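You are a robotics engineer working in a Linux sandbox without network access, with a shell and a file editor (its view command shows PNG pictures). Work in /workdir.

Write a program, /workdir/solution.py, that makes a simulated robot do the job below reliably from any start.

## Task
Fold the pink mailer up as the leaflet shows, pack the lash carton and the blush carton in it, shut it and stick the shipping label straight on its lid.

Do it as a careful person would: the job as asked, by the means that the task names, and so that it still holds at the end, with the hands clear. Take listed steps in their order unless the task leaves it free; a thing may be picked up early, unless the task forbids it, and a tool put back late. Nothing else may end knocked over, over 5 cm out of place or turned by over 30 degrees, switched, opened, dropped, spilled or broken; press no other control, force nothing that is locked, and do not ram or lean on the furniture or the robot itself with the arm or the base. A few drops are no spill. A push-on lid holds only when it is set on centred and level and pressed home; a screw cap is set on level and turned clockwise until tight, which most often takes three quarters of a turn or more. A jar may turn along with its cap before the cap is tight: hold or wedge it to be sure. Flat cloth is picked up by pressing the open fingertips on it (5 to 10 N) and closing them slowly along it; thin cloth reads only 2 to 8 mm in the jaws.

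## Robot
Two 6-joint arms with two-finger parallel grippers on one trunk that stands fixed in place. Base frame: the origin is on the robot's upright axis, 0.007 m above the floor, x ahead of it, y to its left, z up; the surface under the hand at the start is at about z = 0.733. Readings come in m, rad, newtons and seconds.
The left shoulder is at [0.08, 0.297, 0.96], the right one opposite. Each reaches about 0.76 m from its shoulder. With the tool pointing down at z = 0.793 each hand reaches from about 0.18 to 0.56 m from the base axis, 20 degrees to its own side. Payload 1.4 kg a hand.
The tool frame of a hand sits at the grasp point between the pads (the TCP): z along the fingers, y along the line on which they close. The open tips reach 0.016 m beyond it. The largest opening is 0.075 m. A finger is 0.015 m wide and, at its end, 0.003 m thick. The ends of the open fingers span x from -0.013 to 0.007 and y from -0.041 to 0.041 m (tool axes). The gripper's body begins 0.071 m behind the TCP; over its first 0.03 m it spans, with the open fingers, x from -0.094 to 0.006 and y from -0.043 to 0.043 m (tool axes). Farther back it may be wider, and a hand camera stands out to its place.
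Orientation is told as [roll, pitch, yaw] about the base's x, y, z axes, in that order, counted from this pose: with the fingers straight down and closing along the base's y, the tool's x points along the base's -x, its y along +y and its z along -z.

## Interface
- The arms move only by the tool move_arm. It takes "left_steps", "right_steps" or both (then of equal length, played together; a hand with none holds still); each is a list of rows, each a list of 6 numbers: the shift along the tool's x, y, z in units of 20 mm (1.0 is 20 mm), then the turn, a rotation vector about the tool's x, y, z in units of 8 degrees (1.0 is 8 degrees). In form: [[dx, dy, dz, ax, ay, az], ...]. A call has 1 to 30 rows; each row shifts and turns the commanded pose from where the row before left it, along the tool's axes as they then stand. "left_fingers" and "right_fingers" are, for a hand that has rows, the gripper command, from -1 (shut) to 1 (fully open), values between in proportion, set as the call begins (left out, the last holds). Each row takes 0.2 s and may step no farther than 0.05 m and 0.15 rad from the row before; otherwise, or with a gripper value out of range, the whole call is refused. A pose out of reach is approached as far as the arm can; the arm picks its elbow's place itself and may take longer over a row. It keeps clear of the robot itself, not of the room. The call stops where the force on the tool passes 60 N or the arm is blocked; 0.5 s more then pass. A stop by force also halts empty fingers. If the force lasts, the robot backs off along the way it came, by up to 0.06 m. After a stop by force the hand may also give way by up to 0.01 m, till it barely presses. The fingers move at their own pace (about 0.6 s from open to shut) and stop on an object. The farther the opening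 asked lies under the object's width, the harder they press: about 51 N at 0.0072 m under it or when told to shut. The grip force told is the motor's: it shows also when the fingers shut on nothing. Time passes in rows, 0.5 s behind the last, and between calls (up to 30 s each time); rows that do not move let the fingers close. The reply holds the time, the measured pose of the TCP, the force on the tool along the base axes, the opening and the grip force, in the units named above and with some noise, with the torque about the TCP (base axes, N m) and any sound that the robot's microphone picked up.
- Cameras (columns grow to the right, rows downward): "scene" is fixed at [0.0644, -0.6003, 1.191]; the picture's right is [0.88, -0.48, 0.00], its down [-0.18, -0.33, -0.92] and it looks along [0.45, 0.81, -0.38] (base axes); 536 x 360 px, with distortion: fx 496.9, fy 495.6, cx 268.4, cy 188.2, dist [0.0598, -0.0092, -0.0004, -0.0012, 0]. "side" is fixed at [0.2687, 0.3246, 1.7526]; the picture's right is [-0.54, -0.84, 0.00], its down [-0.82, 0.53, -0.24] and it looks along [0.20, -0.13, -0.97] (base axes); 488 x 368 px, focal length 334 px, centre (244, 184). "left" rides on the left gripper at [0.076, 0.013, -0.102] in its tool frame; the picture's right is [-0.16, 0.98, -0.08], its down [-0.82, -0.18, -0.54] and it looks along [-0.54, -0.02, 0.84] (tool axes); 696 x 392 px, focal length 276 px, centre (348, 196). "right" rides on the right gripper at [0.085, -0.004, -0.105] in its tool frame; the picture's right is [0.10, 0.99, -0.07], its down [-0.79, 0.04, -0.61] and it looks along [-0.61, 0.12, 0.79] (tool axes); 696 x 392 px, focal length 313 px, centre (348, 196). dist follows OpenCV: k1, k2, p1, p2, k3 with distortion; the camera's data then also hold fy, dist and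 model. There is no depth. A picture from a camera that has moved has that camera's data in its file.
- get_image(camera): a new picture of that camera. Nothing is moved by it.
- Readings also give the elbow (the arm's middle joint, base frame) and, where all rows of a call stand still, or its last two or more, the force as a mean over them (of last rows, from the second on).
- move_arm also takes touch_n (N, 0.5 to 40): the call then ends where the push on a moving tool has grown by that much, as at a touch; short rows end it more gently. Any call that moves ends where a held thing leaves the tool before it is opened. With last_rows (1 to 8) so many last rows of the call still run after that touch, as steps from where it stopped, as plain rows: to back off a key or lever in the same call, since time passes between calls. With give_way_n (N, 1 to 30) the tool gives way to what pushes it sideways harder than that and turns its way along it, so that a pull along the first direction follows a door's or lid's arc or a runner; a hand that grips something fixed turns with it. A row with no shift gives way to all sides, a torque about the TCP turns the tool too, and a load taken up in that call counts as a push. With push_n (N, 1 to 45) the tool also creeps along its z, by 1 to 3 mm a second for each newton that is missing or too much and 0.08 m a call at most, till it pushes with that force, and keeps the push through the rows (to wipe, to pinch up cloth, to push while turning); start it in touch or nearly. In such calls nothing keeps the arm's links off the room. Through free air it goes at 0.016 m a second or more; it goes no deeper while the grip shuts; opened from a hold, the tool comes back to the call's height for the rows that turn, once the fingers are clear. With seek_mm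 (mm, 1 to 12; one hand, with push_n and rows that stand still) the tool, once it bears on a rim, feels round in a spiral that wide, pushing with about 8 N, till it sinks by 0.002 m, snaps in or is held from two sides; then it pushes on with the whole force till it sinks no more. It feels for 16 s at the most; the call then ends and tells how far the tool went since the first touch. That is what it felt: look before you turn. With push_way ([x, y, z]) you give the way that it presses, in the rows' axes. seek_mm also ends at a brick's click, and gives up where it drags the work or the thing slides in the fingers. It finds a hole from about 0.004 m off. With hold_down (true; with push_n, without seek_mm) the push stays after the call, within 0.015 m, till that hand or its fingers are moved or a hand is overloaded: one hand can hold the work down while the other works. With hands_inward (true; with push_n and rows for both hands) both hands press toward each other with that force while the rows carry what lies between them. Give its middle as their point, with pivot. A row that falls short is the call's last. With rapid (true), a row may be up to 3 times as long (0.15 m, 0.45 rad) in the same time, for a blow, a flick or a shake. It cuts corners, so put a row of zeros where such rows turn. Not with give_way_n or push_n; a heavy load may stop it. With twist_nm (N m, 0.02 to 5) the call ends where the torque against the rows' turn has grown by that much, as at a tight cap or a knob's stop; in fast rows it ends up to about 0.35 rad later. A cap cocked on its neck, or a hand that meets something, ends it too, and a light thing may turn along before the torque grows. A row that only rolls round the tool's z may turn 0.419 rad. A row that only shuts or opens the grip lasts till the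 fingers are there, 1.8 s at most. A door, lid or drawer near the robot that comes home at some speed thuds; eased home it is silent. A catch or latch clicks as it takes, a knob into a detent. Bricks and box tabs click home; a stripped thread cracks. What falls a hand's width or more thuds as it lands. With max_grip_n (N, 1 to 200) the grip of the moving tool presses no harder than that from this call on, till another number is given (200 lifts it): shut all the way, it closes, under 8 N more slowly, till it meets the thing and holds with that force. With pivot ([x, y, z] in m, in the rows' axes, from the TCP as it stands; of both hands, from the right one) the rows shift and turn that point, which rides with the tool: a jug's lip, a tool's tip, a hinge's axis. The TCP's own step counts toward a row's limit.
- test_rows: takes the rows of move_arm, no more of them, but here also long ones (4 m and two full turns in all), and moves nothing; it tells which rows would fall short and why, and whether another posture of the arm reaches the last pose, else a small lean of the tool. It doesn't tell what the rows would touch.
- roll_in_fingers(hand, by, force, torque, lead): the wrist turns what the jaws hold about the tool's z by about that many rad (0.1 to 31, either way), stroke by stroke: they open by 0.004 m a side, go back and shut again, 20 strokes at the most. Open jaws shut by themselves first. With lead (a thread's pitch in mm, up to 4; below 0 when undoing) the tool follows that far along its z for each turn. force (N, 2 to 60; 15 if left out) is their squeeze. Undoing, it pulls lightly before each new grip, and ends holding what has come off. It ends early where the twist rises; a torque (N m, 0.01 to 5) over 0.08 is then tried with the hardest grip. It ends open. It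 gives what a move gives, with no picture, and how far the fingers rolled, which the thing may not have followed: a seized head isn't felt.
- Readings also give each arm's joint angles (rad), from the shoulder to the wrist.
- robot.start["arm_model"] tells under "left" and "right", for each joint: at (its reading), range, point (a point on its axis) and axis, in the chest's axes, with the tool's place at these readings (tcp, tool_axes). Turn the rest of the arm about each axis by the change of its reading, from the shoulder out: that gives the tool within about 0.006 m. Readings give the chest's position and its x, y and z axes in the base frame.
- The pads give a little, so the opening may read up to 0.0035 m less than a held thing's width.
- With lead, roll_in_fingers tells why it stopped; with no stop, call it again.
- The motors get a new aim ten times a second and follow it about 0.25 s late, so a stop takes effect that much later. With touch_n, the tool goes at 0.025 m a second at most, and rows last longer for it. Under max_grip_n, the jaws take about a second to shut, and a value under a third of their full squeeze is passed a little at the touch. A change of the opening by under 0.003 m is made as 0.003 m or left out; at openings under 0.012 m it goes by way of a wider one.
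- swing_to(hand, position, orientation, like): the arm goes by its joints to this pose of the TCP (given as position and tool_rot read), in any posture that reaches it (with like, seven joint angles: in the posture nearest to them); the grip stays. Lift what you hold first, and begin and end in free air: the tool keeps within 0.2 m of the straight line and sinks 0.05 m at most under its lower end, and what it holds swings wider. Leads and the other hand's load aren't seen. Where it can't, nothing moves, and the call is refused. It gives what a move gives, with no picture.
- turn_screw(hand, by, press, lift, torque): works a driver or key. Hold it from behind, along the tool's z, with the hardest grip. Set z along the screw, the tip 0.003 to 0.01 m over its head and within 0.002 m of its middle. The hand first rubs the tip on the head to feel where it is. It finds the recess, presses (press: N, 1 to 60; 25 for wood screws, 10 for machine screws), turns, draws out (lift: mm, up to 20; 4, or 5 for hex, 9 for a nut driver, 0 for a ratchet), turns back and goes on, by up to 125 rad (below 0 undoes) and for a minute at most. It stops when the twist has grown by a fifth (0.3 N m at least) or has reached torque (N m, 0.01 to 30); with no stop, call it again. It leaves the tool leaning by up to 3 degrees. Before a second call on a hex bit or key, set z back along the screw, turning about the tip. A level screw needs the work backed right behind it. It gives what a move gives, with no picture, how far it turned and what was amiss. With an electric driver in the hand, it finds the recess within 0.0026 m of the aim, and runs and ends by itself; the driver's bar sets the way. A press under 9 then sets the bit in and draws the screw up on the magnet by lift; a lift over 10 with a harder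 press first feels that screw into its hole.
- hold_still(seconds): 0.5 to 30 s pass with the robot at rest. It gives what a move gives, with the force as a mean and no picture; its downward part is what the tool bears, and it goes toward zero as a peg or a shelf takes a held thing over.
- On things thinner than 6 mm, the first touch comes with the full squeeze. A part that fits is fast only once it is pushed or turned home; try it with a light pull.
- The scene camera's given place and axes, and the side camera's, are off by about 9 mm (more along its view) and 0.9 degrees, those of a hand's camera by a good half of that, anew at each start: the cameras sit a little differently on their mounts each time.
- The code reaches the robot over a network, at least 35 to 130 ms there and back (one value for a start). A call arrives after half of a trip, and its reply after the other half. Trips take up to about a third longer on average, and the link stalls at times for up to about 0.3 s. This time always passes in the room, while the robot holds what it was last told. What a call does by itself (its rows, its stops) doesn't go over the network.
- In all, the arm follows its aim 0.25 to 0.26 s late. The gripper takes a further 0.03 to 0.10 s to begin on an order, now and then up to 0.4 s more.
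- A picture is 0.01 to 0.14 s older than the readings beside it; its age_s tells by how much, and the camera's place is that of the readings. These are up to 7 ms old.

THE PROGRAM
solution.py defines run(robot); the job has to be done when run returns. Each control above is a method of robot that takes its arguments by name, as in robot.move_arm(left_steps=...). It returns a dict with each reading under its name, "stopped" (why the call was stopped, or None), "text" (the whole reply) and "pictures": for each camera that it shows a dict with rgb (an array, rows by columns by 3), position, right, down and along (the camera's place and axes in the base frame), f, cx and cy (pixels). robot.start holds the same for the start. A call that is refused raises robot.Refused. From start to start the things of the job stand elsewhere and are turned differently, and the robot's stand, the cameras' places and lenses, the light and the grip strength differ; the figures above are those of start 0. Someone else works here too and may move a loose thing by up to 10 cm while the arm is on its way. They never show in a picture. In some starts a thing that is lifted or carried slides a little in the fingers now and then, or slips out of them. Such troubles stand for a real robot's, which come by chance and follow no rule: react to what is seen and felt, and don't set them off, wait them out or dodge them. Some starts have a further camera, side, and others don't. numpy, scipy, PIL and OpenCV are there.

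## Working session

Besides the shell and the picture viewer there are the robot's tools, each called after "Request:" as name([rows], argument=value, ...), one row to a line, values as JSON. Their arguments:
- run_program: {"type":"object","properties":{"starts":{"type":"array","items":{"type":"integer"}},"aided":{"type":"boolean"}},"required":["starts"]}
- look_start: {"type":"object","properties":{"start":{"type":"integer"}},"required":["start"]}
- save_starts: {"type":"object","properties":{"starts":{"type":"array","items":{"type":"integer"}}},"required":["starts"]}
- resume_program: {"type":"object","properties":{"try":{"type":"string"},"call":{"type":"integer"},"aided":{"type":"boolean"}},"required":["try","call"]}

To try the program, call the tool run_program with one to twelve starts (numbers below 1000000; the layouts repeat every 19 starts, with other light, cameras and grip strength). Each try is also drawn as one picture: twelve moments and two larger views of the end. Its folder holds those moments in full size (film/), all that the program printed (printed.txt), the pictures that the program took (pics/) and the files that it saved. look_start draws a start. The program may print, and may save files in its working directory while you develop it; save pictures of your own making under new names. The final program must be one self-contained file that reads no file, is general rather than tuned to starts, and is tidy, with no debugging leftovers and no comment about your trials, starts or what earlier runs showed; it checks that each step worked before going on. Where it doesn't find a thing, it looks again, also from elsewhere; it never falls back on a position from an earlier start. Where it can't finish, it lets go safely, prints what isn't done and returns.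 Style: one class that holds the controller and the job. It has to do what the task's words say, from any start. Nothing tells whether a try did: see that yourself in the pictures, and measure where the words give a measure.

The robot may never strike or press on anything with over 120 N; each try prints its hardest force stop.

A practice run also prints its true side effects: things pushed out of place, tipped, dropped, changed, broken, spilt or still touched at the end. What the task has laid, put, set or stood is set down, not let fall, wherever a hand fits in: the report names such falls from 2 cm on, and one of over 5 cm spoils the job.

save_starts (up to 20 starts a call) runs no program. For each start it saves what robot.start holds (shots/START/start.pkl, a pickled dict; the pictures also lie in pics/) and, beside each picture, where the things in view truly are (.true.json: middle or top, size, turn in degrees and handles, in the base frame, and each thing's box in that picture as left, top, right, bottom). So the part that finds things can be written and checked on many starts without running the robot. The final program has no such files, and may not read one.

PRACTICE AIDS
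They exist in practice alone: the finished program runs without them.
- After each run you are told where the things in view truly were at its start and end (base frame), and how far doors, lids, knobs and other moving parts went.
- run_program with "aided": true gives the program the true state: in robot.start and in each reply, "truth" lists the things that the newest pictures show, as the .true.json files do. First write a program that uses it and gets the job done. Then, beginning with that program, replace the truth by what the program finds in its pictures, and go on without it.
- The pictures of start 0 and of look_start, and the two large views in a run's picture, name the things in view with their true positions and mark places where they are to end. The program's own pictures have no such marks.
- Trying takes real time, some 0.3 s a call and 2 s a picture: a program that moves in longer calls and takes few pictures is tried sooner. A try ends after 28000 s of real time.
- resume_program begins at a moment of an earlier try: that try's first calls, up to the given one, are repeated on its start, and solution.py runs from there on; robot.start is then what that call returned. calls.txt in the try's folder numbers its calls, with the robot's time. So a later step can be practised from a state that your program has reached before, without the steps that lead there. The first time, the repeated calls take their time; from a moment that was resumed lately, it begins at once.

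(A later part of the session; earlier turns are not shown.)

```bash
cd /workdir && cat t81.py; cat t74.py | head -30; grep -n "def carton_pixels" -A62 src/c_see.py
```

```text
from lib import *
import sys
j,V,L=replay('runs/'+sys.argv[1]); ims=[]
for v in V:
    if v['name']=='left' and int(sys.argv[2])<=v['n']<=int(sys.argv[3]):
        j.box=v['box']; print(v['n'],[ (lambda r:r and (carry(invert(j.box),r[0][:3,3])[:2],r[1]))(j.measure_carton(v,n,j.box@pose((0,0,CARD)))) for n in CARTONS])
        im=v['rgb'][...,::-1].copy(); m=im//3
        m[j.carton_pixels(v,'lash')[1]]=(0,255,255); m[j.carton_pixels(v,'lash')[0]]=(255,0,0); m[j.carton_pixels(v,'blush')[0]]=(0,0,255)
        ims.append(np.hstack([im[:280,160:560],m[:280,160:560]]))
cv2.imwrite('v/a.png',np.vstack(ims[:2]))
from lib import *
import sys,glob
def job(run,n):
    L=pickle.load(open(f'runs/{run}/log.pkl','rb'))
    j=MailerJob.__new__(MailerJob); j.__dict__.update(pickle.load(open(glob.glob(f'runs/{run}/state_*_cal.pkl')[0],'rb'))[2]); upgrade(j)
    for name,k,r,st in L:
        if r.get('n',0)<=n and st:
            j.__dict__.update(pickle.loads(st))
            if 'left_position' in r: j.reading=r
    return j
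if __name__=='__main__':
  self=job(sys.argv[1],int(sys.argv[2])); target=self.places['flat']
  swing, start, end = wrap(yaw_of(target) - yaw_of(self.box)), carry(self.box, HUB), carry(target, HUB)
  print(start,end,swing/DEG,self.label[:3,3],self.corner[:2,3],yaw_of(self.corner)/DEG)
  for part in sorted({np.clip(swing, -limit * DEG, limit * DEG) for limit in (0, 25, 40)}):
    poses = []
    for share in np.linspace(0, 1, 7):
        nearer = 35 * share * min(1, abs(swing - share * part) / 0.4)
        hub = start + min(1, 1.5 * share) * (end - start) - [nearer, 0, 0]
        poses.append(level_pose(*hub, yaw_of(self.box) + share * part) @ pose(-HUB))
    for pair in NOOKS:
        left, right = sorted(pair, key=lambda nook: -poses[3][1, :2] @ nook[:2])
        paths = {"left": self.in_nook("left", left, right, poses), "right": self.in_nook("right", right, left, poses)}
        abreast = min(frame[1, :2] @ unit(np.subtract(left[:2], right[:2])) for frame in poses)
        if abreast>.3: print(round(part/DEG),left[:2],right[:2],f'ab{abreast:.2f}',*[f'{h[0]} e{self.ease(h,*p[::3]):.0f} t{self.table_margin([t[:3,3] for t,_ in p[2:-3]]):.0f} {p[3][0][:2,3].astype(int)}{p[-4][0][:2,3].astype(int)}' for h,p in paths.items()])
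59:    def carton_pixels(self, view, name):
60-        """The pixels of a carton's own colour, and those of the yellow stripe that both cartons have."""
61-        red, blue, _ = self.hues(view)
62-        own = (blue > 0.45) & (red > 0.12) & (blue - red > 0.17) if name == "lash" else (red > 0.25) & (blue < -0.2)
63-        return own & (view["rgb"].max(2) > 45), (blue < -0.3) & (red > -0.05)
64-
65-    def spot_carton(self, views, name):
66-        """Roughly where a carton lies on the table, or None."""
67-        votes, count = self.mosaic(views, (self.carton_pixels(view, name)[0] for view in views), 12)
68-        votes = cv2.blur(votes[..., 0] * np.minimum(count, 4) ** 0.25, (9, 9))[:165, 100:]
69-        row, col = np.unravel_index(votes.argmax(), votes.shape)
70-        return pose((5 * row, 5 * col - 300, self.table)) if votes.max() > 0.3 else None
71-
72-    def measure_carton(self, view, name, about):
73-        """A carton's frame (x along it, on its underside) and size, if a hand's view shows it whole near a frame."""
74-        own, stripe = self.carton_pixels(view, name)
75-        solid = {key: ndimage.binary_opening(self.carton_pixels(view, key)[0], np.ones((4, 4))) for key in CARTONS}
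76-        away = {key: cv2.distanceTransform(np.uint8(~solid[key]), cv2.DIST_L2, 3) for key in CARTONS}
77-        whole = np.uint8((own | stripe) & (away[name] <= np.minimum(*away.values())))
78-        whole = cv2.morphologyEx(whole, cv2.MORPH_CLOSE, np.ones((7, 7), np.uint8))
79-        whole = cv2.morphologyEx(whole, cv2.MORPH_OPEN, np.ones((3, 3), np.uint8))
80-        labels, count = ndimage.label(whole)
81-        sizes = np.bincount(labels[own], minlength=count + 1)[1:]
82-        for index in np.argsort(-sizes)[:(sizes > 150).sum()]:
83-            hull = cv2.convexHull(np.argwhere(labels == index + 1)[:, ::-1].astype(np.float32))[:, 0]
84-            area, footprint = cv2.intersectConvexConvex(
85-                *(np.float32(on_plane(view, hull, about[2, 3] + z)) for z in (0, CARTON_HEIGHT)))
86-            if area > 1000 and in_view(view, hull, np.inf, 1).all():
87-                (x, y), size, angle = cv2.minAreaRect(footprint)
88-                frame = level_pose(x, y, about[2, 3], (angle + 90 * (size[1] > size[0])) * DEG)
89-                size = np.sort(size)[::-1]
90-                if np.abs(size / CARTONS[name] - 1).max() < 0.2 and np.linalg.norm((frame - about)[:2, 3]) < 160:
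91-                    return frame, size
92-        return None
93-
94-    def trace_label(self, views, frame, reaches=(12, 6, 3), hidden=-12):
95-        """Fits the label's frame, within its plane, to its edges beyond y = hidden; None if they aren't there."""
96-        points, ways = along_edges(LABEL, 3)
97-        for view in views:
98-            view.update(image=np.minimum(3 * self.hues(view)[2], 1.5), usable=self.unhidden[view["name"]])
99-
100-        def moved(x):
101-            return frame @ level_pose(10 * x[0], 10 * x[1], 0, 0.2 * x[2])
102-
103-        def choose(view, x):
104-            here, ahead = (project(view, carry(moved(x), p))[0] for p in (points, points + ways))
105-            return unit(ahead - here)[:, ::-1] * [-1, 1], points[:, 1] > hidden
106-
107-        x, fitted, shown = follow_edges(views, lambda x: carry(moved(x), points * (1 + x[3] / 100)), choose, 4, reaches)
108-        return moved(x) if fitted.sum() > max(30, 0.7 * shown.sum()) else None
109-
110-    def spot_label(self, view):
111-        """The frame of the label on its dark feeder, with y toward the feeder's back, if a hand's view shows it."""
112-        red, blue, light = self.hues(view)
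113-        white = np.clip(8 * (blue - red - 0.03), 0, 1) * (light > -0.15) * (red < 0.06)
114-        image = (white - np.clip(-4 * (light + 0.1), 0, 1)) * self.unhidden[view["name"]]
115-        image, seen = self.top_view(view, np.float32(image), self.table + FEEDER_HEIGHT)
116-        x, y, yaw, contrast = match_shape((image * seen)[:150, :160], LABEL * 0.9, FEEDER_TOP, range(-168, -10, 4))
117-        frame = level_pose(x, y, self.table + FEEDER_HEIGHT, yaw)
118-        steep = unit(view["eye"][:3, 3] - frame[:3, 3])[2] > 0.5
119-        return self.trace_label([view], frame) if contrast > 1.1 and steep else None
120-
121-    def pointing(self, hand, target, distance):
```

```bash
cd /workdir && awk '/== state.*lside/{p=1} p' runs/110_start310/out.txt | ./z.sh | cut -c1-150 | head -44
```

```text
== state 339 lside
 lash [-364. 54. 7.] -78 0 blush [-342. 193. 8.] -84 0 shipping [486. -121. 74.] -18 0
350 over (18, np.float64(-19.59757347106934)) l[-1 0 -1] box[0 -2 0] -1
 g 47.0 47.5 2.7
368 grip l[-1 1 3] box[0 -2 0] -1
369 up l[1 -1 -1] box[0 -2 0] -1
376 down l[0 0 5] box[0 -2 0] -1 l=-36
lash [28. 6.3 2.7] 1 [97.2 47. ] [100.7 44.9] 0.4
 lash [26. 7. 10.] -180 0 blush [-342. 193. 8.] -84 0 shipping [486. -121. 74.] -18 0
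385 over (24, np.float64(6.606994247436523)) l[-1 0 -1] box[-2 0 0] -0
 g 47.5 50.9 2.8
394 grip l[0 0 -3] box[-2 0 0] -0
395 up l[3 -6 -13] box[-2 0 0] -0
404 down l[1 1 4] box[-2 0 0] 0 l=-36
lash [35. 7.2 2.7] 1 [97.2 47. ] [94.5 44.9] 6.4
TROUBLE find_carton:920 <look_into_tray:1709 <pack:1832 the blush carton was not found
456 seen 4% box[3 0 0] -1 l=-36
lash [35.1 6.7 2.7] 2 [97.2 47. ] [93.9 44.7] 5.9
TROUBLE find_carton:920 <look_into_tray:1709 <pack:1832 the blush carton was not found
504 seen 4% t+4 box[3 0 0] -1 l=-36
lash [33.6 7.4 2.7] 1 [97.2 47. ] [96. 45.] 4.1
TROUBLE find_carton:920 <look_into_tray:1709 <pack:1832 the blush carton was not found
556 seen 4% t+4 box[3 0 0] -1 l=-36
lash [35.8 7.1 2.7] 2 [97.2 47. ] [93.5 45.1] 6.6
TROUBLE find_carton:920 <look_into_tray:1709 <pack:1832 the blush carton was not found
FAILED packed
```

```bash
cd /workdir && python3 t81.py 110_start310 377 409
```

```text
380 [(array([30. ,  4.5]), array([100.7,  44.9])), None]
383 [None, None]
408 [(array([35.4,  7.1]), array([94.5, 44.9])), None]
```

View /workdir/v/a.png

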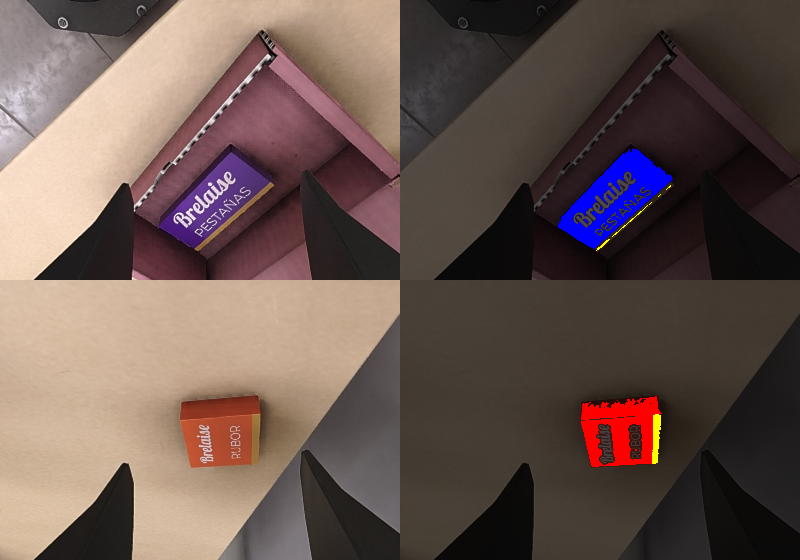

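```bash
cd /workdir && cat > t91.py <<'E'
from lib import *
import sys,glob,re,os
# last tray view of each run, cached
C=pickle.load(open('st/tray.pkl','rb')) if os.path.exists('st/tray.pkl') else {}
for r in sorted(glob.glob('runs/1[0-9][0-9]_*')):
    t=open(r+'/out.txt').read()
    if r in C or not re.search(r'^lash \[',t,re.M) or t.startswith('resumed'): continue
    j,V,L=replay(r); C[r]=[]
    for v in V:
        if v['name']=='left' and np.linalg.norm(carry(invert(v['box']),v['eye'][:3,3])-(-95,-110,250))<45 and v['n']>200:
            C[r].append((v,{k:x for k,x in j.__dict__.items() if k in('colours','unhidden','cartons','table')}))
    print(r,len(C[r]))
pickle.dump(C,open('st/tray.pkl','wb'))
print(list(C[r][0][0]) if r in C and C[r] else list(list(C.values())[-1][0][0]))
E
python3 t91.py; python3 t81.py 110_start310 405 462; grep -n "def hues" -A8 src/c_see.py; grep -n "def find_carton" -A22 src/c_see.py; grep -n "^CARTON" src/a_head.py
```

```text
408 [(array([35.4,  7.1]), array([94.5, 44.9])), None]
411 [(array([28. ,  6.9]), array([78.1, 45.1])), None]
413 [(array([37.1,  8.5]), array([92.2, 45.9])), None]
415 [(array([21.5,  6. ]), array([111.8,  46.6])), None]
417 [(array([23. ,  7.3]), array([114.5,  46.6])), None]
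419 [(array([36.7,  8.1]), array([93., 46.])), None]
421 [None, None]
423 [(array([25. ,  7.3]), array([113.7,  46.8])), None]
425 [(array([30.3,  9.3]), array([104.8,  46.1])), None]
427 [None, None]
429 [None, None]
431 [(array([35.1,  9.5]), array([92.6, 45.8])), None]
433 [None, None]
435 [None, None]
437 [(array([27.4,  6.6]), array([77.3, 38.3])), None]
439 [(array([32.3,  5.5]), array([93.6, 45.4])), None]
441 [(array([38.2, 10.3]), array([93.7, 45.4])), None]
443 [(array([22.1,  7.1]), array([92.3, 45.8])), None]
453 [(array([32. ,  8.1]), array([82.9, 45.9])), None]
460 [(array([37.4,  7.9]), array([93.9, 44.7])), None]
14:    def hues(self, view):
15-        """How much redder, bluer and brighter than the table each pixel is, in logs."""
16-        red, green, blue = np.moveaxis(log_colour(view["rgb"]) - self.colours[view["name"]][0], 2, 0)
17-        return red - green, blue - green, green
18-
19-    def align_camera(self, view):
20-        """Corrects a fixed camera's pose on the flat blank; a camera that doesn't see it well is left unused."""
21-        blank, contrast = self.spot_blank(view)
22-        if np.linalg.norm(carry(blank, (0, 250, 0)) - carry(self.box, (0, 250, 0))) > 80:
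157:    def find_carton(self, name):
158-        """Looks at a carton from close above, searching for it if it isn't where it was last seen."""
159-        for place in (None, None, *ROUNDS):
160-            if place and not self.sight_carton(name, self.look_from(left=self.hover("left", *place, self.middle))):
161-                continue
162-            for distance in (95, 150, 95):
163-                before = self.cartons[name][0]
164-                views = self.look_from(left=self.pointing("left", before[:3, 3], distance))
165-                found = self.measure_carton(views[0], name, before)
166-                if found:
167-                    self.cartons[name] = found
168-                    if np.linalg.norm((found[0] - before)[:2, 3]) < 40:
169-                        return found
170-                elif not self.sight_carton(name, views) and distance > 100:
171-                    break
172-        raise RuntimeError(f"the {name} carton was not found")
173-
174-    def find_label(self):
175-        """Looks at the label from close above, searching for it if it isn't where it was last seen."""
176-        for place in (None, None, *ROUNDS):
177-            if place:
178-                label = self.spot_label(*self.look_from(right=self.hover("right", *place, self.middle)))
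179-                if label is None:
59:CARTONS = {"lash": np.array([96, 45]), "blush": np.array([52, 52])}
60:CARTON_HEIGHT = 17.5Traceback (most recent call last):
  File "/workdir/t91.py", line 8, in <module>
    j,V,L=replay(r); C[r]=[]
                     ~^^^
TypeError: 'tuple' object does not support item assignment
```

View /workdir/v/a.png

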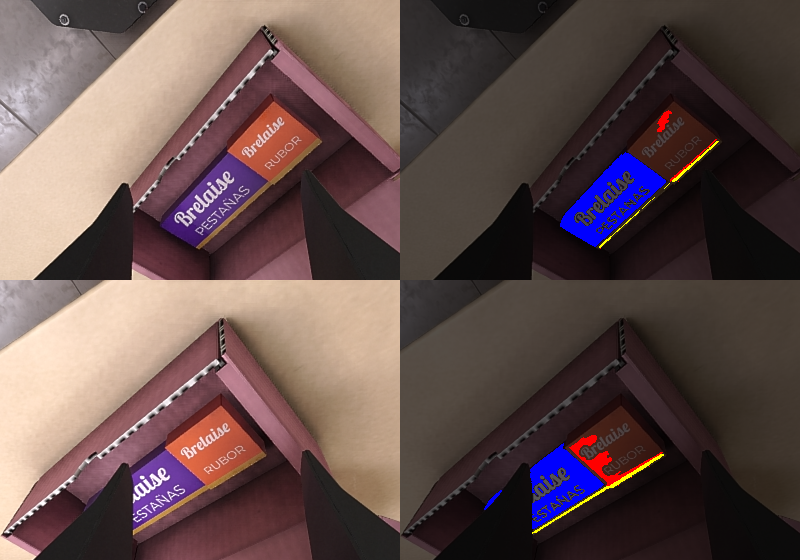

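```bash
cd /workdir; grep -n "^def replay" -A14 dev/devlib.py; ls -la st/tray.pkl; python3 - <<'E'
from lib import *
j,V,L=replay('runs/110_start310')
v=[v for v in V if v['n']==408][0]; print(list(v), carry(invert(v['box']),v['eye'][:3,3]))
E
```

```text
73:def replay(run):
74-    """job (from the run's or its parent's kept state) and its views"""
75-    import glob
76-    L=pickle.load(open(run+'/log.pkl','rb')); fs=sorted(glob.glob(run+'/state_*.pkl'),key=lambda f:int(f.split('state_')[1].split('_')[0]))
77-    first=open(run+'/out.txt').readline()
78-    if first.startswith('resumed'): fs=[first.split()[1]]
79-    j=MailerJob.__new__(MailerJob); j.__dict__.update(pickle.load(open(fs[0],'rb'))[2]); V=[]; T={}
80-    for name,k,r,st in L:
81-        if 'left_position' in r: j.reading=r
82-        if st: j.__dict__.update(pickle.loads(st))
83-        fresh={t['name']:t for t in r.get('truth') or []}; T={**T,**fresh}
84-        if name=='get_image':
85-            c=k['camera']; v=dict(r['pictures'][c],name=c,n=r['n'],T=T,fresh=fresh,reading=j.reading,box=j.box,angles=getattr(j,'angles',None)); v['rgb']=cv2.imdecode(v['rgb'],1)
86-            if c in SIDE: v.update(joints=j.read_joints(c),eye=j.tool(c)@j.mount[c])
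87-            else: v['eye']=j.fixed_eye[c]
-rw-r--r-- 1 agent agent 12604 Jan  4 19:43 st/tray.pkl
['position', 'right', 'down', 'along', 'f', 'cx', 'cy', 'age_s', 'rgb', 'name', 'n', 'T', 'fresh', 'reading', 'box', 'angles', 'joints', 'eye'] [-105.  -105.3  249.8]
```

```bash
cd /workdir && cat > t91.py <<'E'
from lib import *
import sys,glob,re,os
def tray_views():
    "all views into the tray, cached"
    Z=pickle.load(open('st/trayviews.pkl','rb')) if os.path.exists('st/trayviews.pkl') else {}
    for r in sorted(glob.glob('runs/*_*')):
        if r in Z or not os.path.exists(r+'/out.txt') or not re.search(r'^lash \[',open(r+'/out.txt').read(),re.M): continue
        j,V,L=replay(r); Z[r]=[]
        for v in V:
            if v['name']=='left' and np.linalg.norm(carry(invert(v['box']),v['eye'][:3,3])-(-105,-105,250))<25 and v['n']>200:
                Z[r].append((v,{k:x for k,x in j.__dict__.items() if k not in('robot','reading')}))
    pickle.dump(Z,open('st/trayviews.pkl','wb'))
    for r,l in Z.items():
        for v,d in l:
            j=MailerJob.__new__(MailerJob); j.__dict__.update(d); j.box=v['box']; j.angles=dict(v['angles']); j.reading=v['reading']
            T=v['T']; tb=true_box(T)
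            rel={n:(invert(tb)@level_pose(*np.array(T[n+' carton']['centre'])*1e3,T[n+' carton']['yaw']*DEG),np.array(T[n+' carton']['size'])*1e3) for n in CARTONS}
            yield r[5:],j,v,{n:x for n,x in rel.items() if (np.abs(x[0][:2,3])<(85,50)).all()}
if __name__=='__main__':
    ims=[]; done=set()
    for r,j,v,rel in tray_views():
        if len(rel)==2 and r[4:] not in done:
            done.add(r[4:]); H=np.dstack(j.hues(v)); s=r
            def stat(F,size):
                P=carry(j.box@F,[(x*size[0],y*size[1],size[2]/2) for x in np.linspace(-.3,.3,20) for y in np.linspace(-.3,.3,20)])
                return np.percentile(sample(np.float32(H),project(v,P)[0][None])[0],50,axis=0)
            print(r,*[(100*stat(*rel[n])).astype(int) for n in CARTONS],(100*stat(pose((0,42,0)),(200,10,0))).astype(int),(100*np.diff(j.colours['left'],axis=0)[0]@[[1,0,0],[-1,-1,1],[0,1,0]]).astype(int))
            ims.append(v['rgb'][60:260,300:510,::-1])
    ims+=[0*ims[0]]*6
    cv2.imwrite('v/a.png',np.vstack([np.hstack(ims[i:i+6]) for i in range(0,min(18,len(done)),6)]))
E
python3 t91.py
```

```text
099_start301 [  41   87 -101] [ 62 -28 -57] [  45   24 -116] [ 24  16 -11]
099_start302 [ 25  56 -75] [ 52 -53 -64] [  41   -2 -116] [ 28  19 -25]
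110_start305 [  8  45 -67] [ 46 -12 -84] [  29   26 -117] [ 19  25 -22]
110_start307 [  6  48 -53] [ 45 -15 -69] [  25   17 -109] [ 14  17 -28]
110_start308 [ 14  47 -64] [ 45 -25 -64] [  28   10 -116] [ 16  12 -20]
110_start309 [ 25  59 -61] [ 64 -53 -56] [  43   22 -140] [ 29  21 -25]
110_start310 [ 14  58 -82] [ 51  -8 -73] [ 18 -16 -84] [ 17  22 -28]
110_start314 [ 20  65 -79] [ 48 -15 -74] [  38   23 -121] [ 23  24 -32]
110_start316 [ 20  54 -74] [ 56 -28 -68] [  39   16 -122] [ 24  22 -28]
110_start317 [ 17  50 -55] [ 55 -27 -72] [  37   17 -103] [ 23  19 -19]
110_start319 [ 16  45 -59] [ 54 -39 -61] [  38    6 -106] [ 25  10 -11]
110_start320 [ 23  63 -81] [ 57 -44 -65] [  34   15 -133] [ 20  14 -29]
110_start321 [ 18  55 -70] [ 54 -32 -59] [  42   24 -134] [ 22  23 -26]
```

View /workdir/v/a.png

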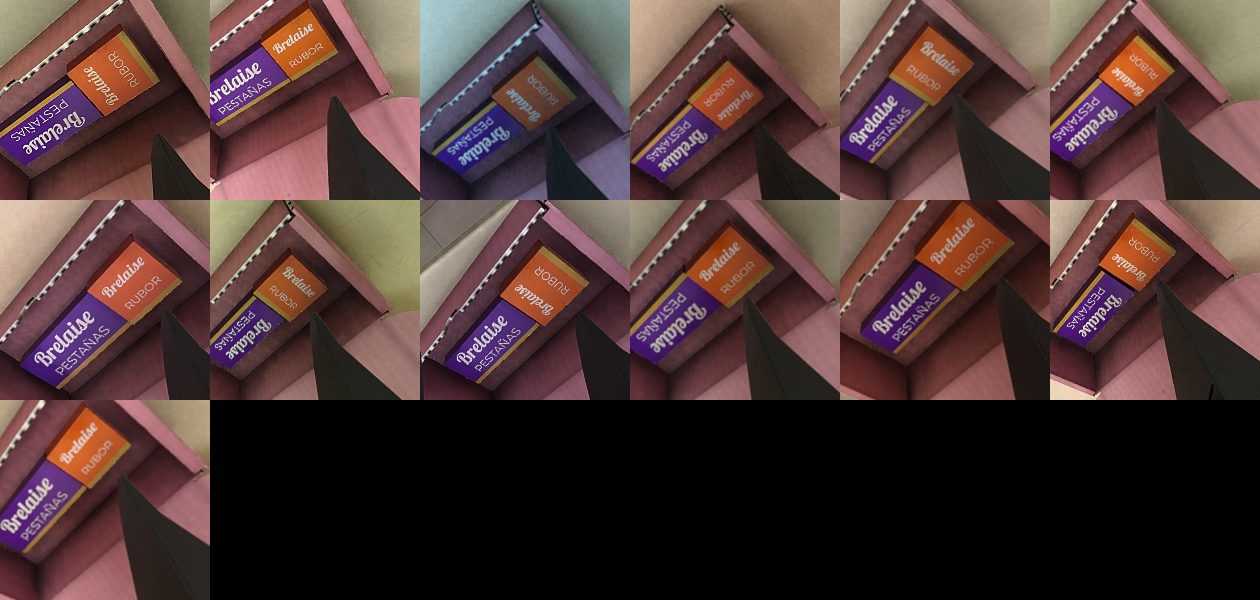

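```bash
cd /workdir && grep -n "^def match_shape" -A24 src/a_head.py; grep -n "^def sample" -A5 src/a_head.py; grep -n "def top_view" -A9 src/c_*.py; grep -n "def sight_carton" -A10 src/c_see.py
```

```text
341:def match_shape(image, inner, outer, turns=range(0, 360, 4)):
342-    """Finds where a top view is high in one polygon and low in and around another: x, y, yaw and the mean contrast."""
343-    best = (-np.inf,)
344-    for yaw in np.array(turns) * DEG:
345-        inside, around = (cv2.fillPoly(np.zeros((141, 141), np.float32), [np.int32(
346-            (np.array(corners)[:, :2] @ turn(2, yaw)[:2, :2].T / 5 + 70)[:, ::-1] * 16)], 1, shift=4)
347-            for corners in (inner, outer))
348-        around = cv2.dilate(around, np.ones((9, 9), np.uint8))
349-        score = cv2.filter2D(np.float32(image), -1, inside - 0.5 * around * (1 - inside), borderType=cv2.BORDER_CONSTANT)
350-        best = max(best, (score.max() / inside.sum(), *np.unravel_index(score.argmax(), score.shape), yaw))
351-    contrast, row, col, yaw = best
352-    return 5 * row, 5 * col - 800, yaw, contrast
353-
354-
355-def log_colour(rgb):
356-    return np.log(cv2.GaussianBlur(rgb.astype(np.float32), (0, 0), 0.7) + 12)
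357-
358-
359-def log_pink(rgb):
360-    """How pink each pixel is; neither brightness nor a colour cast changes the differences."""
361-    return log_colour(rgb) @ np.float32([1, -2, 1])
362-
363-
364-def strongest_step(image, usable, pixels, normals, reach):
365-    """Where the image falls most steeply along each normal: offsets in pixels and heights of the steps."""
317:def sample(image, pixels):
318-    """Interpolated values of an image at a 2-d array of pixels."""
319-    pixels = np.clip(pixels, -1e4, 1e4).astype(np.float32)
320-    return cv2.remap(image, pixels[..., 0], pixels[..., 1], cv2.INTER_LINEAR, borderMode=cv2.BORDER_REPLICATE)
321-
322-
src/c_calib.py:3:    def top_view(self, view, image, height, scale=5):
src/c_calib.py-4-        """An image laid out on a level plane: rows run along base x from 0, columns along y from -800."""
src/c_calib.py-5-        x, y = np.mgrid[0:1000:scale, -800:800:scale]
src/c_calib.py-6-        pixels, depth = project(view, np.stack([x, y, np.full(x.shape, height)], -1))
src/c_calib.py-7-        return sample(image, pixels), in_view(view, pixels, depth)
src/c_calib.py-8-
src/c_calib.py-9-    def spot_blank(self, view):
src/c_calib.py-10-        """The pose at which the flat blank's shape best fits a view, and the contrast of that fit."""
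src/c_calib.py-11-        pink, seen = self.top_view(view, log_pink(view["rgb"]), self.table)
src/c_calib.py-12-        seen &= self.top_view(view, view["rgb"].max(2), self.table)[0] > 90
133:    def sight_carton(self, name, views):
134-        """Notes where the views show a carton; tells whether they do."""
135-        rough = self.spot_carton(views, name)
136-        if rough is not None:
137-            nearest = sorted(views, key=lambda view: np.linalg.norm((view["eye"] - rough)[:2, 3]))
138-            found = (self.measure_carton(view, name, rough) for view in nearest)
139-            self.cartons[name] = next(filter(None, found), (rough, CARTONS[name]))
140-        return rough is not None
141-
142-    def look_round(self, views):
143-        """Adds to the hands' views until the table, both cartons and the label are found; aligns the fixed cameras."""
```

```bash
cd /workdir && python3 - <<'E'
from ed import sub
sub('c_see','''    def trace_label(''','''    def carton_in_tray(self, view, name):
        """A carton's frame, if a view shows its top in the tray: brighter than the tray, and warmer or colder."""
        x, y = np.mgrid[-90:91, -55:56]
        pixels = project(view, carry(self.box, np.dstack([x, y, np.full(x.shape, CARD + CARTON_HEIGHT)])))[0]
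        red, blue, light = (sample(np.float32(hue), pixels) for hue in self.hues(view))
        warmth = (red - blue - np.median(red - blue)) * (1 if name == "blush" else -1)
        top = np.uint8((warmth > 0.22) & (light > np.percentile(light, 20)))
        labels, count = ndimage.label(cv2.medianBlur(cv2.morphologyEx(top, cv2.MORPH_CLOSE, np.ones((5, 5), np.uint8)), 21))
        for index in range(1, count + 1):
            if 0.5 < (labels == index).sum() / CARTONS[name].prod() < 1.4:
                (x, y), size, angle = cv2.minAreaRect(np.float32(np.argwhere(labels == index) - (90, 55)))
                return self.box @ level_pose(x, y, CARD, (angle + 90 * (size[1] > size[0])) * DEG)
        return None

    def trace_label(''')
sub('f_pack','''            frame, _ = self.measure_carton(view, name, self.box @ pose((0, 0, CARD))) or (BASE, None)
            if self.in_tray(frame):''','''            frame = self.carton_in_tray(view, name)
            if frame is not None:''')
sub('f_pack','self.cartons[name][1], _, self.jut','self.cartons[name][1], self.jut')
E
./b.sh 1; cat > t92.py <<'E'
from t91 import *
E={n:[] for n in CARTONS}
for r,j,v,rel in tray_views():
    b=j.box; j.fit_mailer([j.evidence(v)],[]); s=f'{r} {v["n"]} {(invert(b)@j.box)[:2,3].round()}'; bad=False
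    for n in CARTONS:
        F=j.carton_in_tray(v,n)
        if (F is None)!=(n not in rel): s+=f' {n} WRONG {F is None}'; bad=True
        elif F is not None:
            F=invert(j.box)@F; e=np.r_[(F-rel[n][0])[:2,3],wrap(yaw_of(F)-yaw_of(rel[n][0]),np.pi/2)/DEG,j.cartons[n][1]-rel[n][1][:2]]; E[n].append(e); s+=f' {n} {e.round(1)}'; bad|=abs(e[0])>2.5
    if bad: print(s)
for n in E: print(n,len(E[n]),np.mean(E[n],0),np.std(E[n],0))
E
python3 t92.py
```

```text
099_start301 337 [-1.  3.] lash [-3.6  3.   0.2  3.   1. ] blush [ 4.  -2.  -0.8  0.6 -2.5]
099_start301 355 [0. 3.] lash [-3.6  3.   0.2  3.   1. ] blush [ 3.  -1.5 -0.8  0.6 -2.5]
099_start301 365 [0. 2.] lash [-4.1  2.5  0.2  3.   1. ] blush [ 3.  -1.5 -0.8  0.6 -2.5]
099_start301 395 [1. 5.] lash [-2.1  3.5  0.2  3.   1. ] blush [ 4.  -3.  -0.8  0.6 -2.5]
099_start301 407 [1. 3.] lash [-3.8  3.4 -1.   3.   1. ] blush [ 4.  -2.  -0.8  0.6 -2.5]
099_start301 417 [1. 2.] lash [-4.1  3.   0.2  3.   1. ] blush [ 3.  -2.  -0.8  0.6 -2.5]
099_start301 447 [2. 2.] lash [-4.6  3.   0.2  3.   1. ] blush [ 3.  -2.  -0.8  0.6 -2.5]
099_start301 459 [2. 2.] lash [-3.1  3.   0.2  3.   1. ] blush [ 3.5 -2.  -0.8  0.6 -2.5]
099_start301 469 [2. 3.] lash [-3.1  4.   0.2  3.   1. ] blush [ 4.5 -2.  -0.8  0.6 -2.5]
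099_start301 493 [2. 2.] lash [-4.6  3.4 -0.8  3.   1. ] blush [ 3.5 -2.5 -0.8  0.6 -2.5]
099_start301 521 [2. 3.] lash [-3.6  3.   0.2  3.   1. ] blush [ 3.5 -2.  -0.8  0.6 -2.5]
099_start302 349 [1. 1.] lash [-1.6 -2.4 -0.3  1.   0. ] blush [ 2.9 -1.6 -0.3  0.9  0.5]
099_start302 355 [2. 0.] lash [-3.1 -2.4 -0.3  1.   0. ] blush [ 2.9 -1.6 -0.3  0.9  0.5]
099_start302 377 [ 2. -0.] lash [-1.1 -2.4 -0.3  1.   0. ] blush [ 2.9 -1.6 -0.3  0.9  0.5]
099_start302 401 [3. 0.] lash [-1.1 -2.4 -0.3  1.   0. ] blush [ 2.9 -1.6 -0.3  0.9  0.5]
099_start302 407 [ 3. -0.] lash [-1.1 -2.4 -0.3  1.   0. ] blush [ 2.9 -2.1 -0.3  0.9  0.5]
099_start302 419 [ 2. -0.] lash [-1.1 -2.4 -0.3  1.   0. ] blush [ 2.9 -1.6 -0.3  0.9  0.5]
099_start302 429 [ 2. -0.] lash [-1.6 -2.4 -0.3  1.   0. ] blush [ 2.9 -1.6 -0.3  0.9  0.5]
099_start302 453 [ 3. -1.] lash [-0.6 -2.4 -0.3  1.   0. ] blush [ 2.9 -1.6 -0.3  0.9  0.5]
099_start302 459 [ 3. -0.] lash [-1.1 -2.4 -0.3  1.   0. ] blush [ 2.9 -1.6 -0.3  0.9  0.5]
099_start302 481 [ 2. -1.] lash [-0.6 -2.4 -0.3  1.   0. ] blush [ 2.9 -1.6 -0.3  0.9  0.5]
099_start302 505 [ 3. -1.] lash [-3.1 -2.4 -0.3  1.   0. ] blush [ 2.9 -1.6 -0.3  0.9  0.5]
099_start302 511 [2. 0.] lash [-1.6 -2.4 -0.3  1.   0. ] blush [ 2.9 -1.6 -0.3  0.9  0.5]
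110_start305 391 [1. 0.] lash [-3.5  3.3 -0.4 -2.4  0.3]
110_start305 423 [0. 0.] lash [-3.5  3.5  0.  -2.4  0.3] blush [ 2.5 -2.5 -1.  -1.1 -7.9]
110_start307 401 [ 0. -1.] lash [-3.1  3.2 -0.5 -2.1  0.8] blush [ 3.  -1.7 -0.5  1.7 -1.5]
110_start308 356 [0. 0.] lash [-6.5 -2.7  0.6 -5.2 -0.4]
110_start308 392 [ 2. -1.] lash [-6.5 -3.2  0.6 -5.2 -0.4] blush [ 1.5 -1.  -0.4  0.7 -0.8]
110_start309 398 [0. 1.] lash [-6.5  2.7  0.6 -2.1  0.9]
110_start309 439 [ 2. -2.] lash [-5.5  3.8  0.6 -2.1  0.9] blush [ 4.  -1.5 -0.4  1.9  1.2]
110_start310 380 [ 2. -2.] lash [-6.5 -4.1 -0.3 -3.8 -1. ]
110_start310 408 [ 0. -0.] lash [-6.  -4.7 -1.3 -3.8 -1. ] blush [ 1.5 -1.8 -1.3  1.   1. ]
110_start310 425 [-0.  2.] lash [-3.6 -5.5 -0.  -3.8 -1. ] blush [ 1.5 -2.3 -1.3  1.   1. ]
110_start310 460 [2. 1.] lash [-6.5 -4.7 -1.3 -3.8 -1. ] blush [ 1.  -2.3 -1.3  1.   1. ]
110_start310 475 [ 2. -2.] lash [-5.  -4.2 -1.3 -3.8 -1. ] blush [ 2.  -1.8 -1.3  1.   1. ]
110_start310 508 [2. 1.] lash [-6.5 -4.7 -1.3 -3.8 -1. ] blush [ 1.5 -1.8 -1.3  1.   1. ]
110_start310 525 [1. 1.] lash [-5.  -5.2 -1.3 -3.8 -1. ] blush [ 0.5 -1.8 -1.3  1.   1. ]
110_start310 560 [3. 1.] lash [-5.7 -4.5 -0.1 -3.8 -1. ] blush [ 1.5 -1.8 -1.3  1.   1. ]
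110_start310 577 [ 1. -0.] lash [-3.2 -4.2 -0.1 -3.8 -1. ] blush [ 1.  -1.8 -1.3  1.   1. ]
110_start314 340 [-1. -1.] lash [-3.5  2.8 -0.3 -2.1  0. ]
110_start314 386 [1. 0.] lash [-3.9  2.9 -1.8 -2.1  0. ] blush [ 1.1 -0.7  3.9  1.5  0.8]
110_start316 364 [ 1. -1.] lash [-7.  -2.9 -0.1 -5.4 -1.2]
110_start316 403 [-0.  1.] lash [-5.1 -3.   1.  -5.4 -1.2] blush [ 2.5 -1.2  0.  -0.  -0.3]
110_start317 349 [1. 2.] lash [-3.   1.9  0.  -0.2 -1. ]
110_start317 392 [-0. -1.] lash [-1.8  2.3  1.  -0.2 -1. ] blush [ 3.1 -1.4  1.5  1.8  1.3]
110_start320 336 [-1.  1.] lash [-4.1  3.1  0.2 -0.2  1.2]
110_start320 364 [ 0. -1.] lash [-4.6  3.6  0.2 -0.2  1.2]
110_start320 402 [ 1. -1.] lash [-4.6  3.6  0.2 -0.2  1.2] blush [ 2.5 -1.5 -0.8  0.9 -0.8]
110_start321 362 [-0.  3.] lash [-4.  -3.6 -0.1 -1.8  0.3]
110_start321 397 [ 1. -2.] lash [-4.5 -3.2  1.  -1.8  0.3] blush [ 3.  -1.3 -1.1  0.4 -0.5]
lash 55 [-3.5 -0.4 -0.1 -0.6  0.2] [1.9 3.3 0.6 2.7 0.8]
blush 42 [ 2.7 -1.8 -0.5  0.9 -0.5] [0.9 0.4 0.9 0.5 1.8]
```

```bash
cd /workdir && cat > t93.py <<'E'
from t91 import *
ims=[];done=set()
for r,j,v,rel in tray_views():
    if len(rel)<2 or r in done or r<'110': continue
    done.add(r); j.fit_mailer([j.evidence(v)],[]); im=[]
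    for z in (CARD+CARTON_HEIGHT,):
        y,x=np.mgrid[-60:60:.5,-105:105:.5]; a=sample(v['rgb'],project(v,carry(j.box,np.dstack([x,y,0*x+z])))[0])[...,::-1].copy()
        for n,(F,s) in rel.items(): cv2.polylines(a,[np.int32(2*(carry(F,[(p*s[0]/2,q*s[1]/2,0) for p,q in((1,1),(1,-1),(-1,-1),(-1,1))])[:,:2]+(105,60)))],1,(0,255,0))
        P=project(v,carry(j.box,[(-98,-57,63),(98,-57,63),(98,57,63),(-98,57,63),(-98,-57,63),(-89,-54,63),(-89,54,63),(-89,54,CARD),(89,54,CARD),(89,-54,CARD)]))[0]
        Q=carry(invert(j.box),np.c_[on_plane(v,P,j.table+z),np.full(len(P),j.table)])[:,:2]; cv2.polylines(a,[np.int32(2*(Q+(105,60)))],0,(255,255,255))
        ims.append(a)
cv2.imwrite('v/a.png',np.vstack([np.hstack(ims[i:i+3]) for i in (0,3,6)]))
E
python3 t93.py
```

```text
(no output)
```

View /workdir/v/a.png

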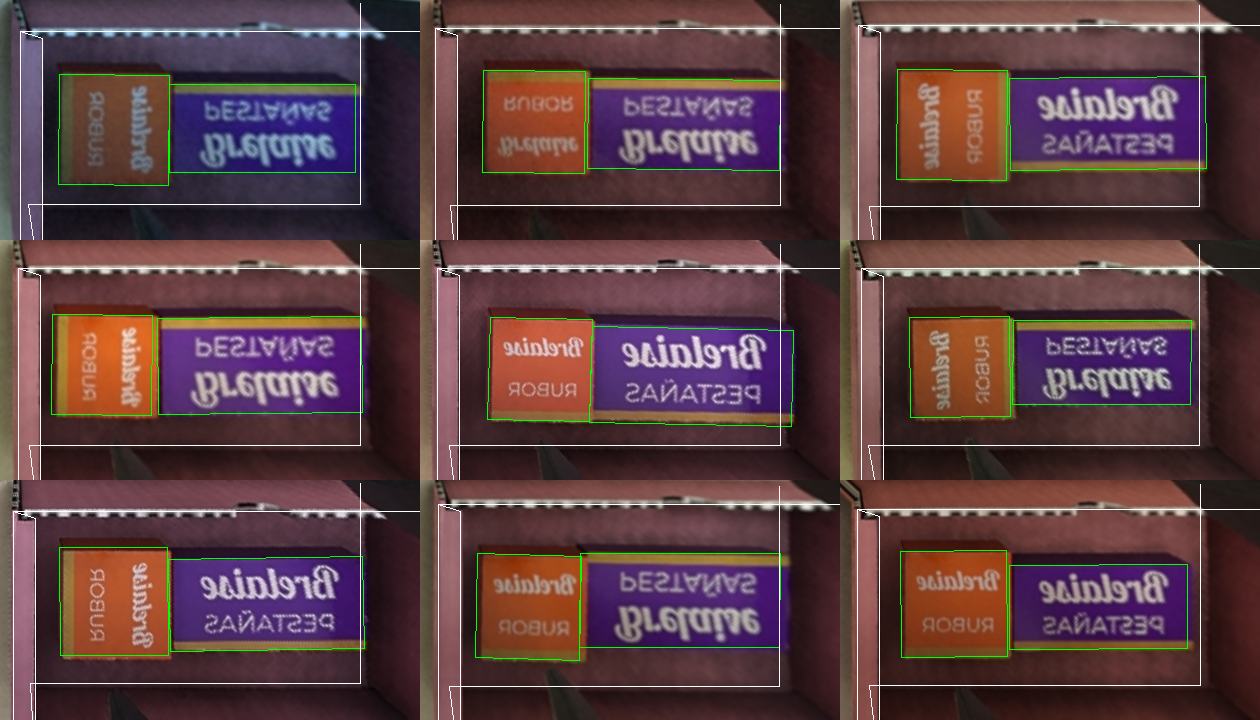

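```bash
cd /workdir && python3 - <<'E'
from ed import sub
sub('c_see','''        warmth = (red - blue - np.median(red - blue)) * (1 if name == "blush" else -1)
        top = np.uint8((warmth > 0.22) & (light > np.percentile(light, 20)))
''','''        tint, glow = (red - blue, red + light) if name == "blush" else (blue - red, blue + light)
        top = np.uint8((tint > np.median(tint) + 0.22) & (glow > np.percentile(glow, 25)))
''')
sub('c_see','''shows its top in the tray: brighter than the tray, and warmer or colder."""''','''shows its top in the tray: redder or bluer than the tray, and not dark."""''')
E
./b.sh 1; python3 t92.py | grep -v "^099" | tail -22
```

```text
110_start305 391 [1. 0.] lash [ 3.   3.8 -0.4 -2.4  0.3]
110_start305 423 [0. 0.] lash [ 3.5  3.   0.  -2.4  0.3] blush [ 2.5 -3.  -1.  -1.1 -7.9]
110_start307 401 [ 0. -1.] lash [ 2.9  3.2 -0.5 -2.1  0.8] blush [ 3.  -1.7 -0.5  1.7 -1.5]
110_start309 439 [ 2. -2.] lash [ 2.5  3.3  0.6 -2.1  0.9] blush [ 4.  -1.5 -0.4  1.9  1.2]
110_start314 340 [-1. -1.] lash [ 2.9  3.5  0.6 -2.1  0. ]
110_start316 403 [-0.  1.] lash [ 1.9 -4.5  1.  -5.4 -1.2] blush [ 2.5 -1.2  0.  -0.  -0.3]
110_start317 392 [-0. -1.] lash [ 5.3  3.8  0.7 -0.2 -1. ] blush [ 3.1 -1.7  2.1  1.8  1.3]
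110_start319 463 [-1. -0.] lash [ 3.4 -5.   0.2  1.3  1.8] blush [ 2.  -2.   0.2  1.8  1. ]
110_start320 402 [ 1. -1.] lash [ 3.4  3.6  0.2 -0.2  1.2] blush [ 2.5 -1.5 -0.8  0.9 -0.8]
110_start321 397 [ 1. -2.] lash [ 3.5 -4.2  1.  -1.8  0.3] blush [ 2.5 -1.8 -1.1  0.4 -0.5]
lash 55 [ 2.8 -1.7  0.  -0.6  0.2] [1.4 3.9 0.4 2.7 0.8]
blush 42 [ 2.4 -1.9 -0.6  0.9 -0.5] [0.9 0.4 1.  0.5 1.8]
```

```bash
cd /workdir && python3 - <<'E'
from ed import sub
s=open('src/f_pack.py').read()
a=s.index('    def jut(self'); b=s.index('    def look_into_tray')
s=s[:a]+'''    def jut(self, name):
        """How far a carton reaches into the way of a wing, the tuck flap or the other carton."""
        frame, size = self.cartons[name]
        play = max(4, 78 - sum(length for _, (length, _) in self.cartons.values()) / 2)
        x, y, _ = carry(invert(self.slot(name)) @ frame, np.c_[size * list(product((-0.5, 0.5), repeat=2)), np.zeros(4)]).T
        return max(np.abs(x + 1).max() - size[0] / 2 - play, np.abs(y - 6).max() - 48)

'''+s[b:]
s=s.replace('''[1][0] / 2 + 4 if name == "lash" else 2 - self''','''[1][0] / 2 + 4.5 if name == "lash" else 3.5 - self''')
open('src/f_pack.py','w').write(s)
sub('h_job','self.jut(name) > 5 + 1.5 * shifts[name]','self.jut(name) > 1 + 1.5 * shifts[name]')
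sub('f_lid','[(170, 10)] * 12','[(170, 10)] * 3')
sub('h_job','''        for _ in range(3):
            if angles[wing] < 83:''','''        for least in (85, 83, 80):
            if angles[wing] < least:''')
sub('h_job','require(angles[wing] >= 83,','require(angles[wing] >= 80,')
E
for r in runs/110_*; do grep -E "\] (170|off|seen).*lw=" $r/out.txt | grep -A2 "\] 170" | sed -E 's/ F\[[^]]*\]//g; s/ (lbe|lfe|rbe|rfe|liw|low|lwt|riw|row|rwt|bw|fw|l|tf)=-?[0-9]+//g; s/box\[[^]]*\] -?[0-9]+//; s/^\[[0-9]+ [0-9.]+\]//; s/[lr]\[[^]]*\]//' | grep -v "^--" | tr -s ' ' | tr '\n' '|' | cut -c1-230; echo; done
```

```text
 170 w5.1 llw=172| off w66.0 llw=99| seen 4% lw+6 llw=99| 170 w5.1 llw=99 rlw=172| off w66.0 llw=99 rlw=78| seen 3% llw=99 rlw=78| 170 w5.8 llw=99 rlw=172| off w66.3 llw=99 rlw=101| seen 4% llw=99 rlw=101|

 170 w5.8 llw=172| off w66.3 llw=98| seen 3% lw+4 llw=98| 170 w5.1 llw=98 rlw=172| off w66.1 llw=98 rlw=97| seen 4% llw=98 rlw=97|

 170 w5.2 llw=172| off w65.9 llw=78| seen 3% llw=78| 170 w5.9 llw=172| off w66.2 llw=101| seen 4% llw=101| 170 w5.2 llw=101 rlw=172| off w66.2 llw=101 rlw=98| seen 3% llw=101 rlw=98|

 170 w4.8 llw=172| off w65.8 llw=99| seen 4% lw+5 llw=99| 170 w5.3 llw=99 rlw=172| off w66.1 llw=99 rlw=78| seen 3% llw=99 rlw=78| 170 w5.6 llw=99 rlw=172| off w66.3 llw=99 rlw=101| seen 3% llw=99 rlw=101|


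 170 w5.6 llw=172| off w66.2 llw=99| seen 3% lw+5 llw=99| 170 w4.4 llw=99 rlw=172| off w66.2 llw=99 rlw=98| seen 3% llw=99 rlw=98|

 170 w5.3 llw=172| off w66.1 llw=99| seen 4% lw+7 llw=99| 170 w5.9 llw=99 rlw=172| off w65.5 llw=99 rlw=97| seen 2% llw=99 rlw=97|

 170 w5.2 llw=172| off w65.8 llw=97| seen 3% lw+5 llw=97| 170 w4.9 llw=97 rlw=172 BENT{'r': 4}| off w66.1 llw=97 rlw=98 BENT{'r': 4}| seen 3% llw=97 rlw=98|


 170 w5.3 llw=172| off w66.1 llw=77| seen 4% llw=77| 170 w5.6 llw=172| off w65.5 llw=101| seen 3% lw+4 llw=101| 170 w5.6 llw=101 rlw=172 BENT{'r': 2}| off w66.1 llw=101 rlw=97 BENT{'r': 2}| seen 3% llw=101 rlw=97|

 170 w5.1 llw=172| off w66.3 llw=99| seen 4% lw+5 llw=99| 170 w5.1 llw=99 rlw=172| off w66.1 llw=99 rlw=97| seen 3% llw=99 rlw=97|

 170 w4.3 llw=172| off w66.3 llw=98| seen 4% llw=98| 170 w4.8 llw=98 rlw=172| off w66.4 llw=98 rlw=98| seen 3% llw=98 rlw=98|
```

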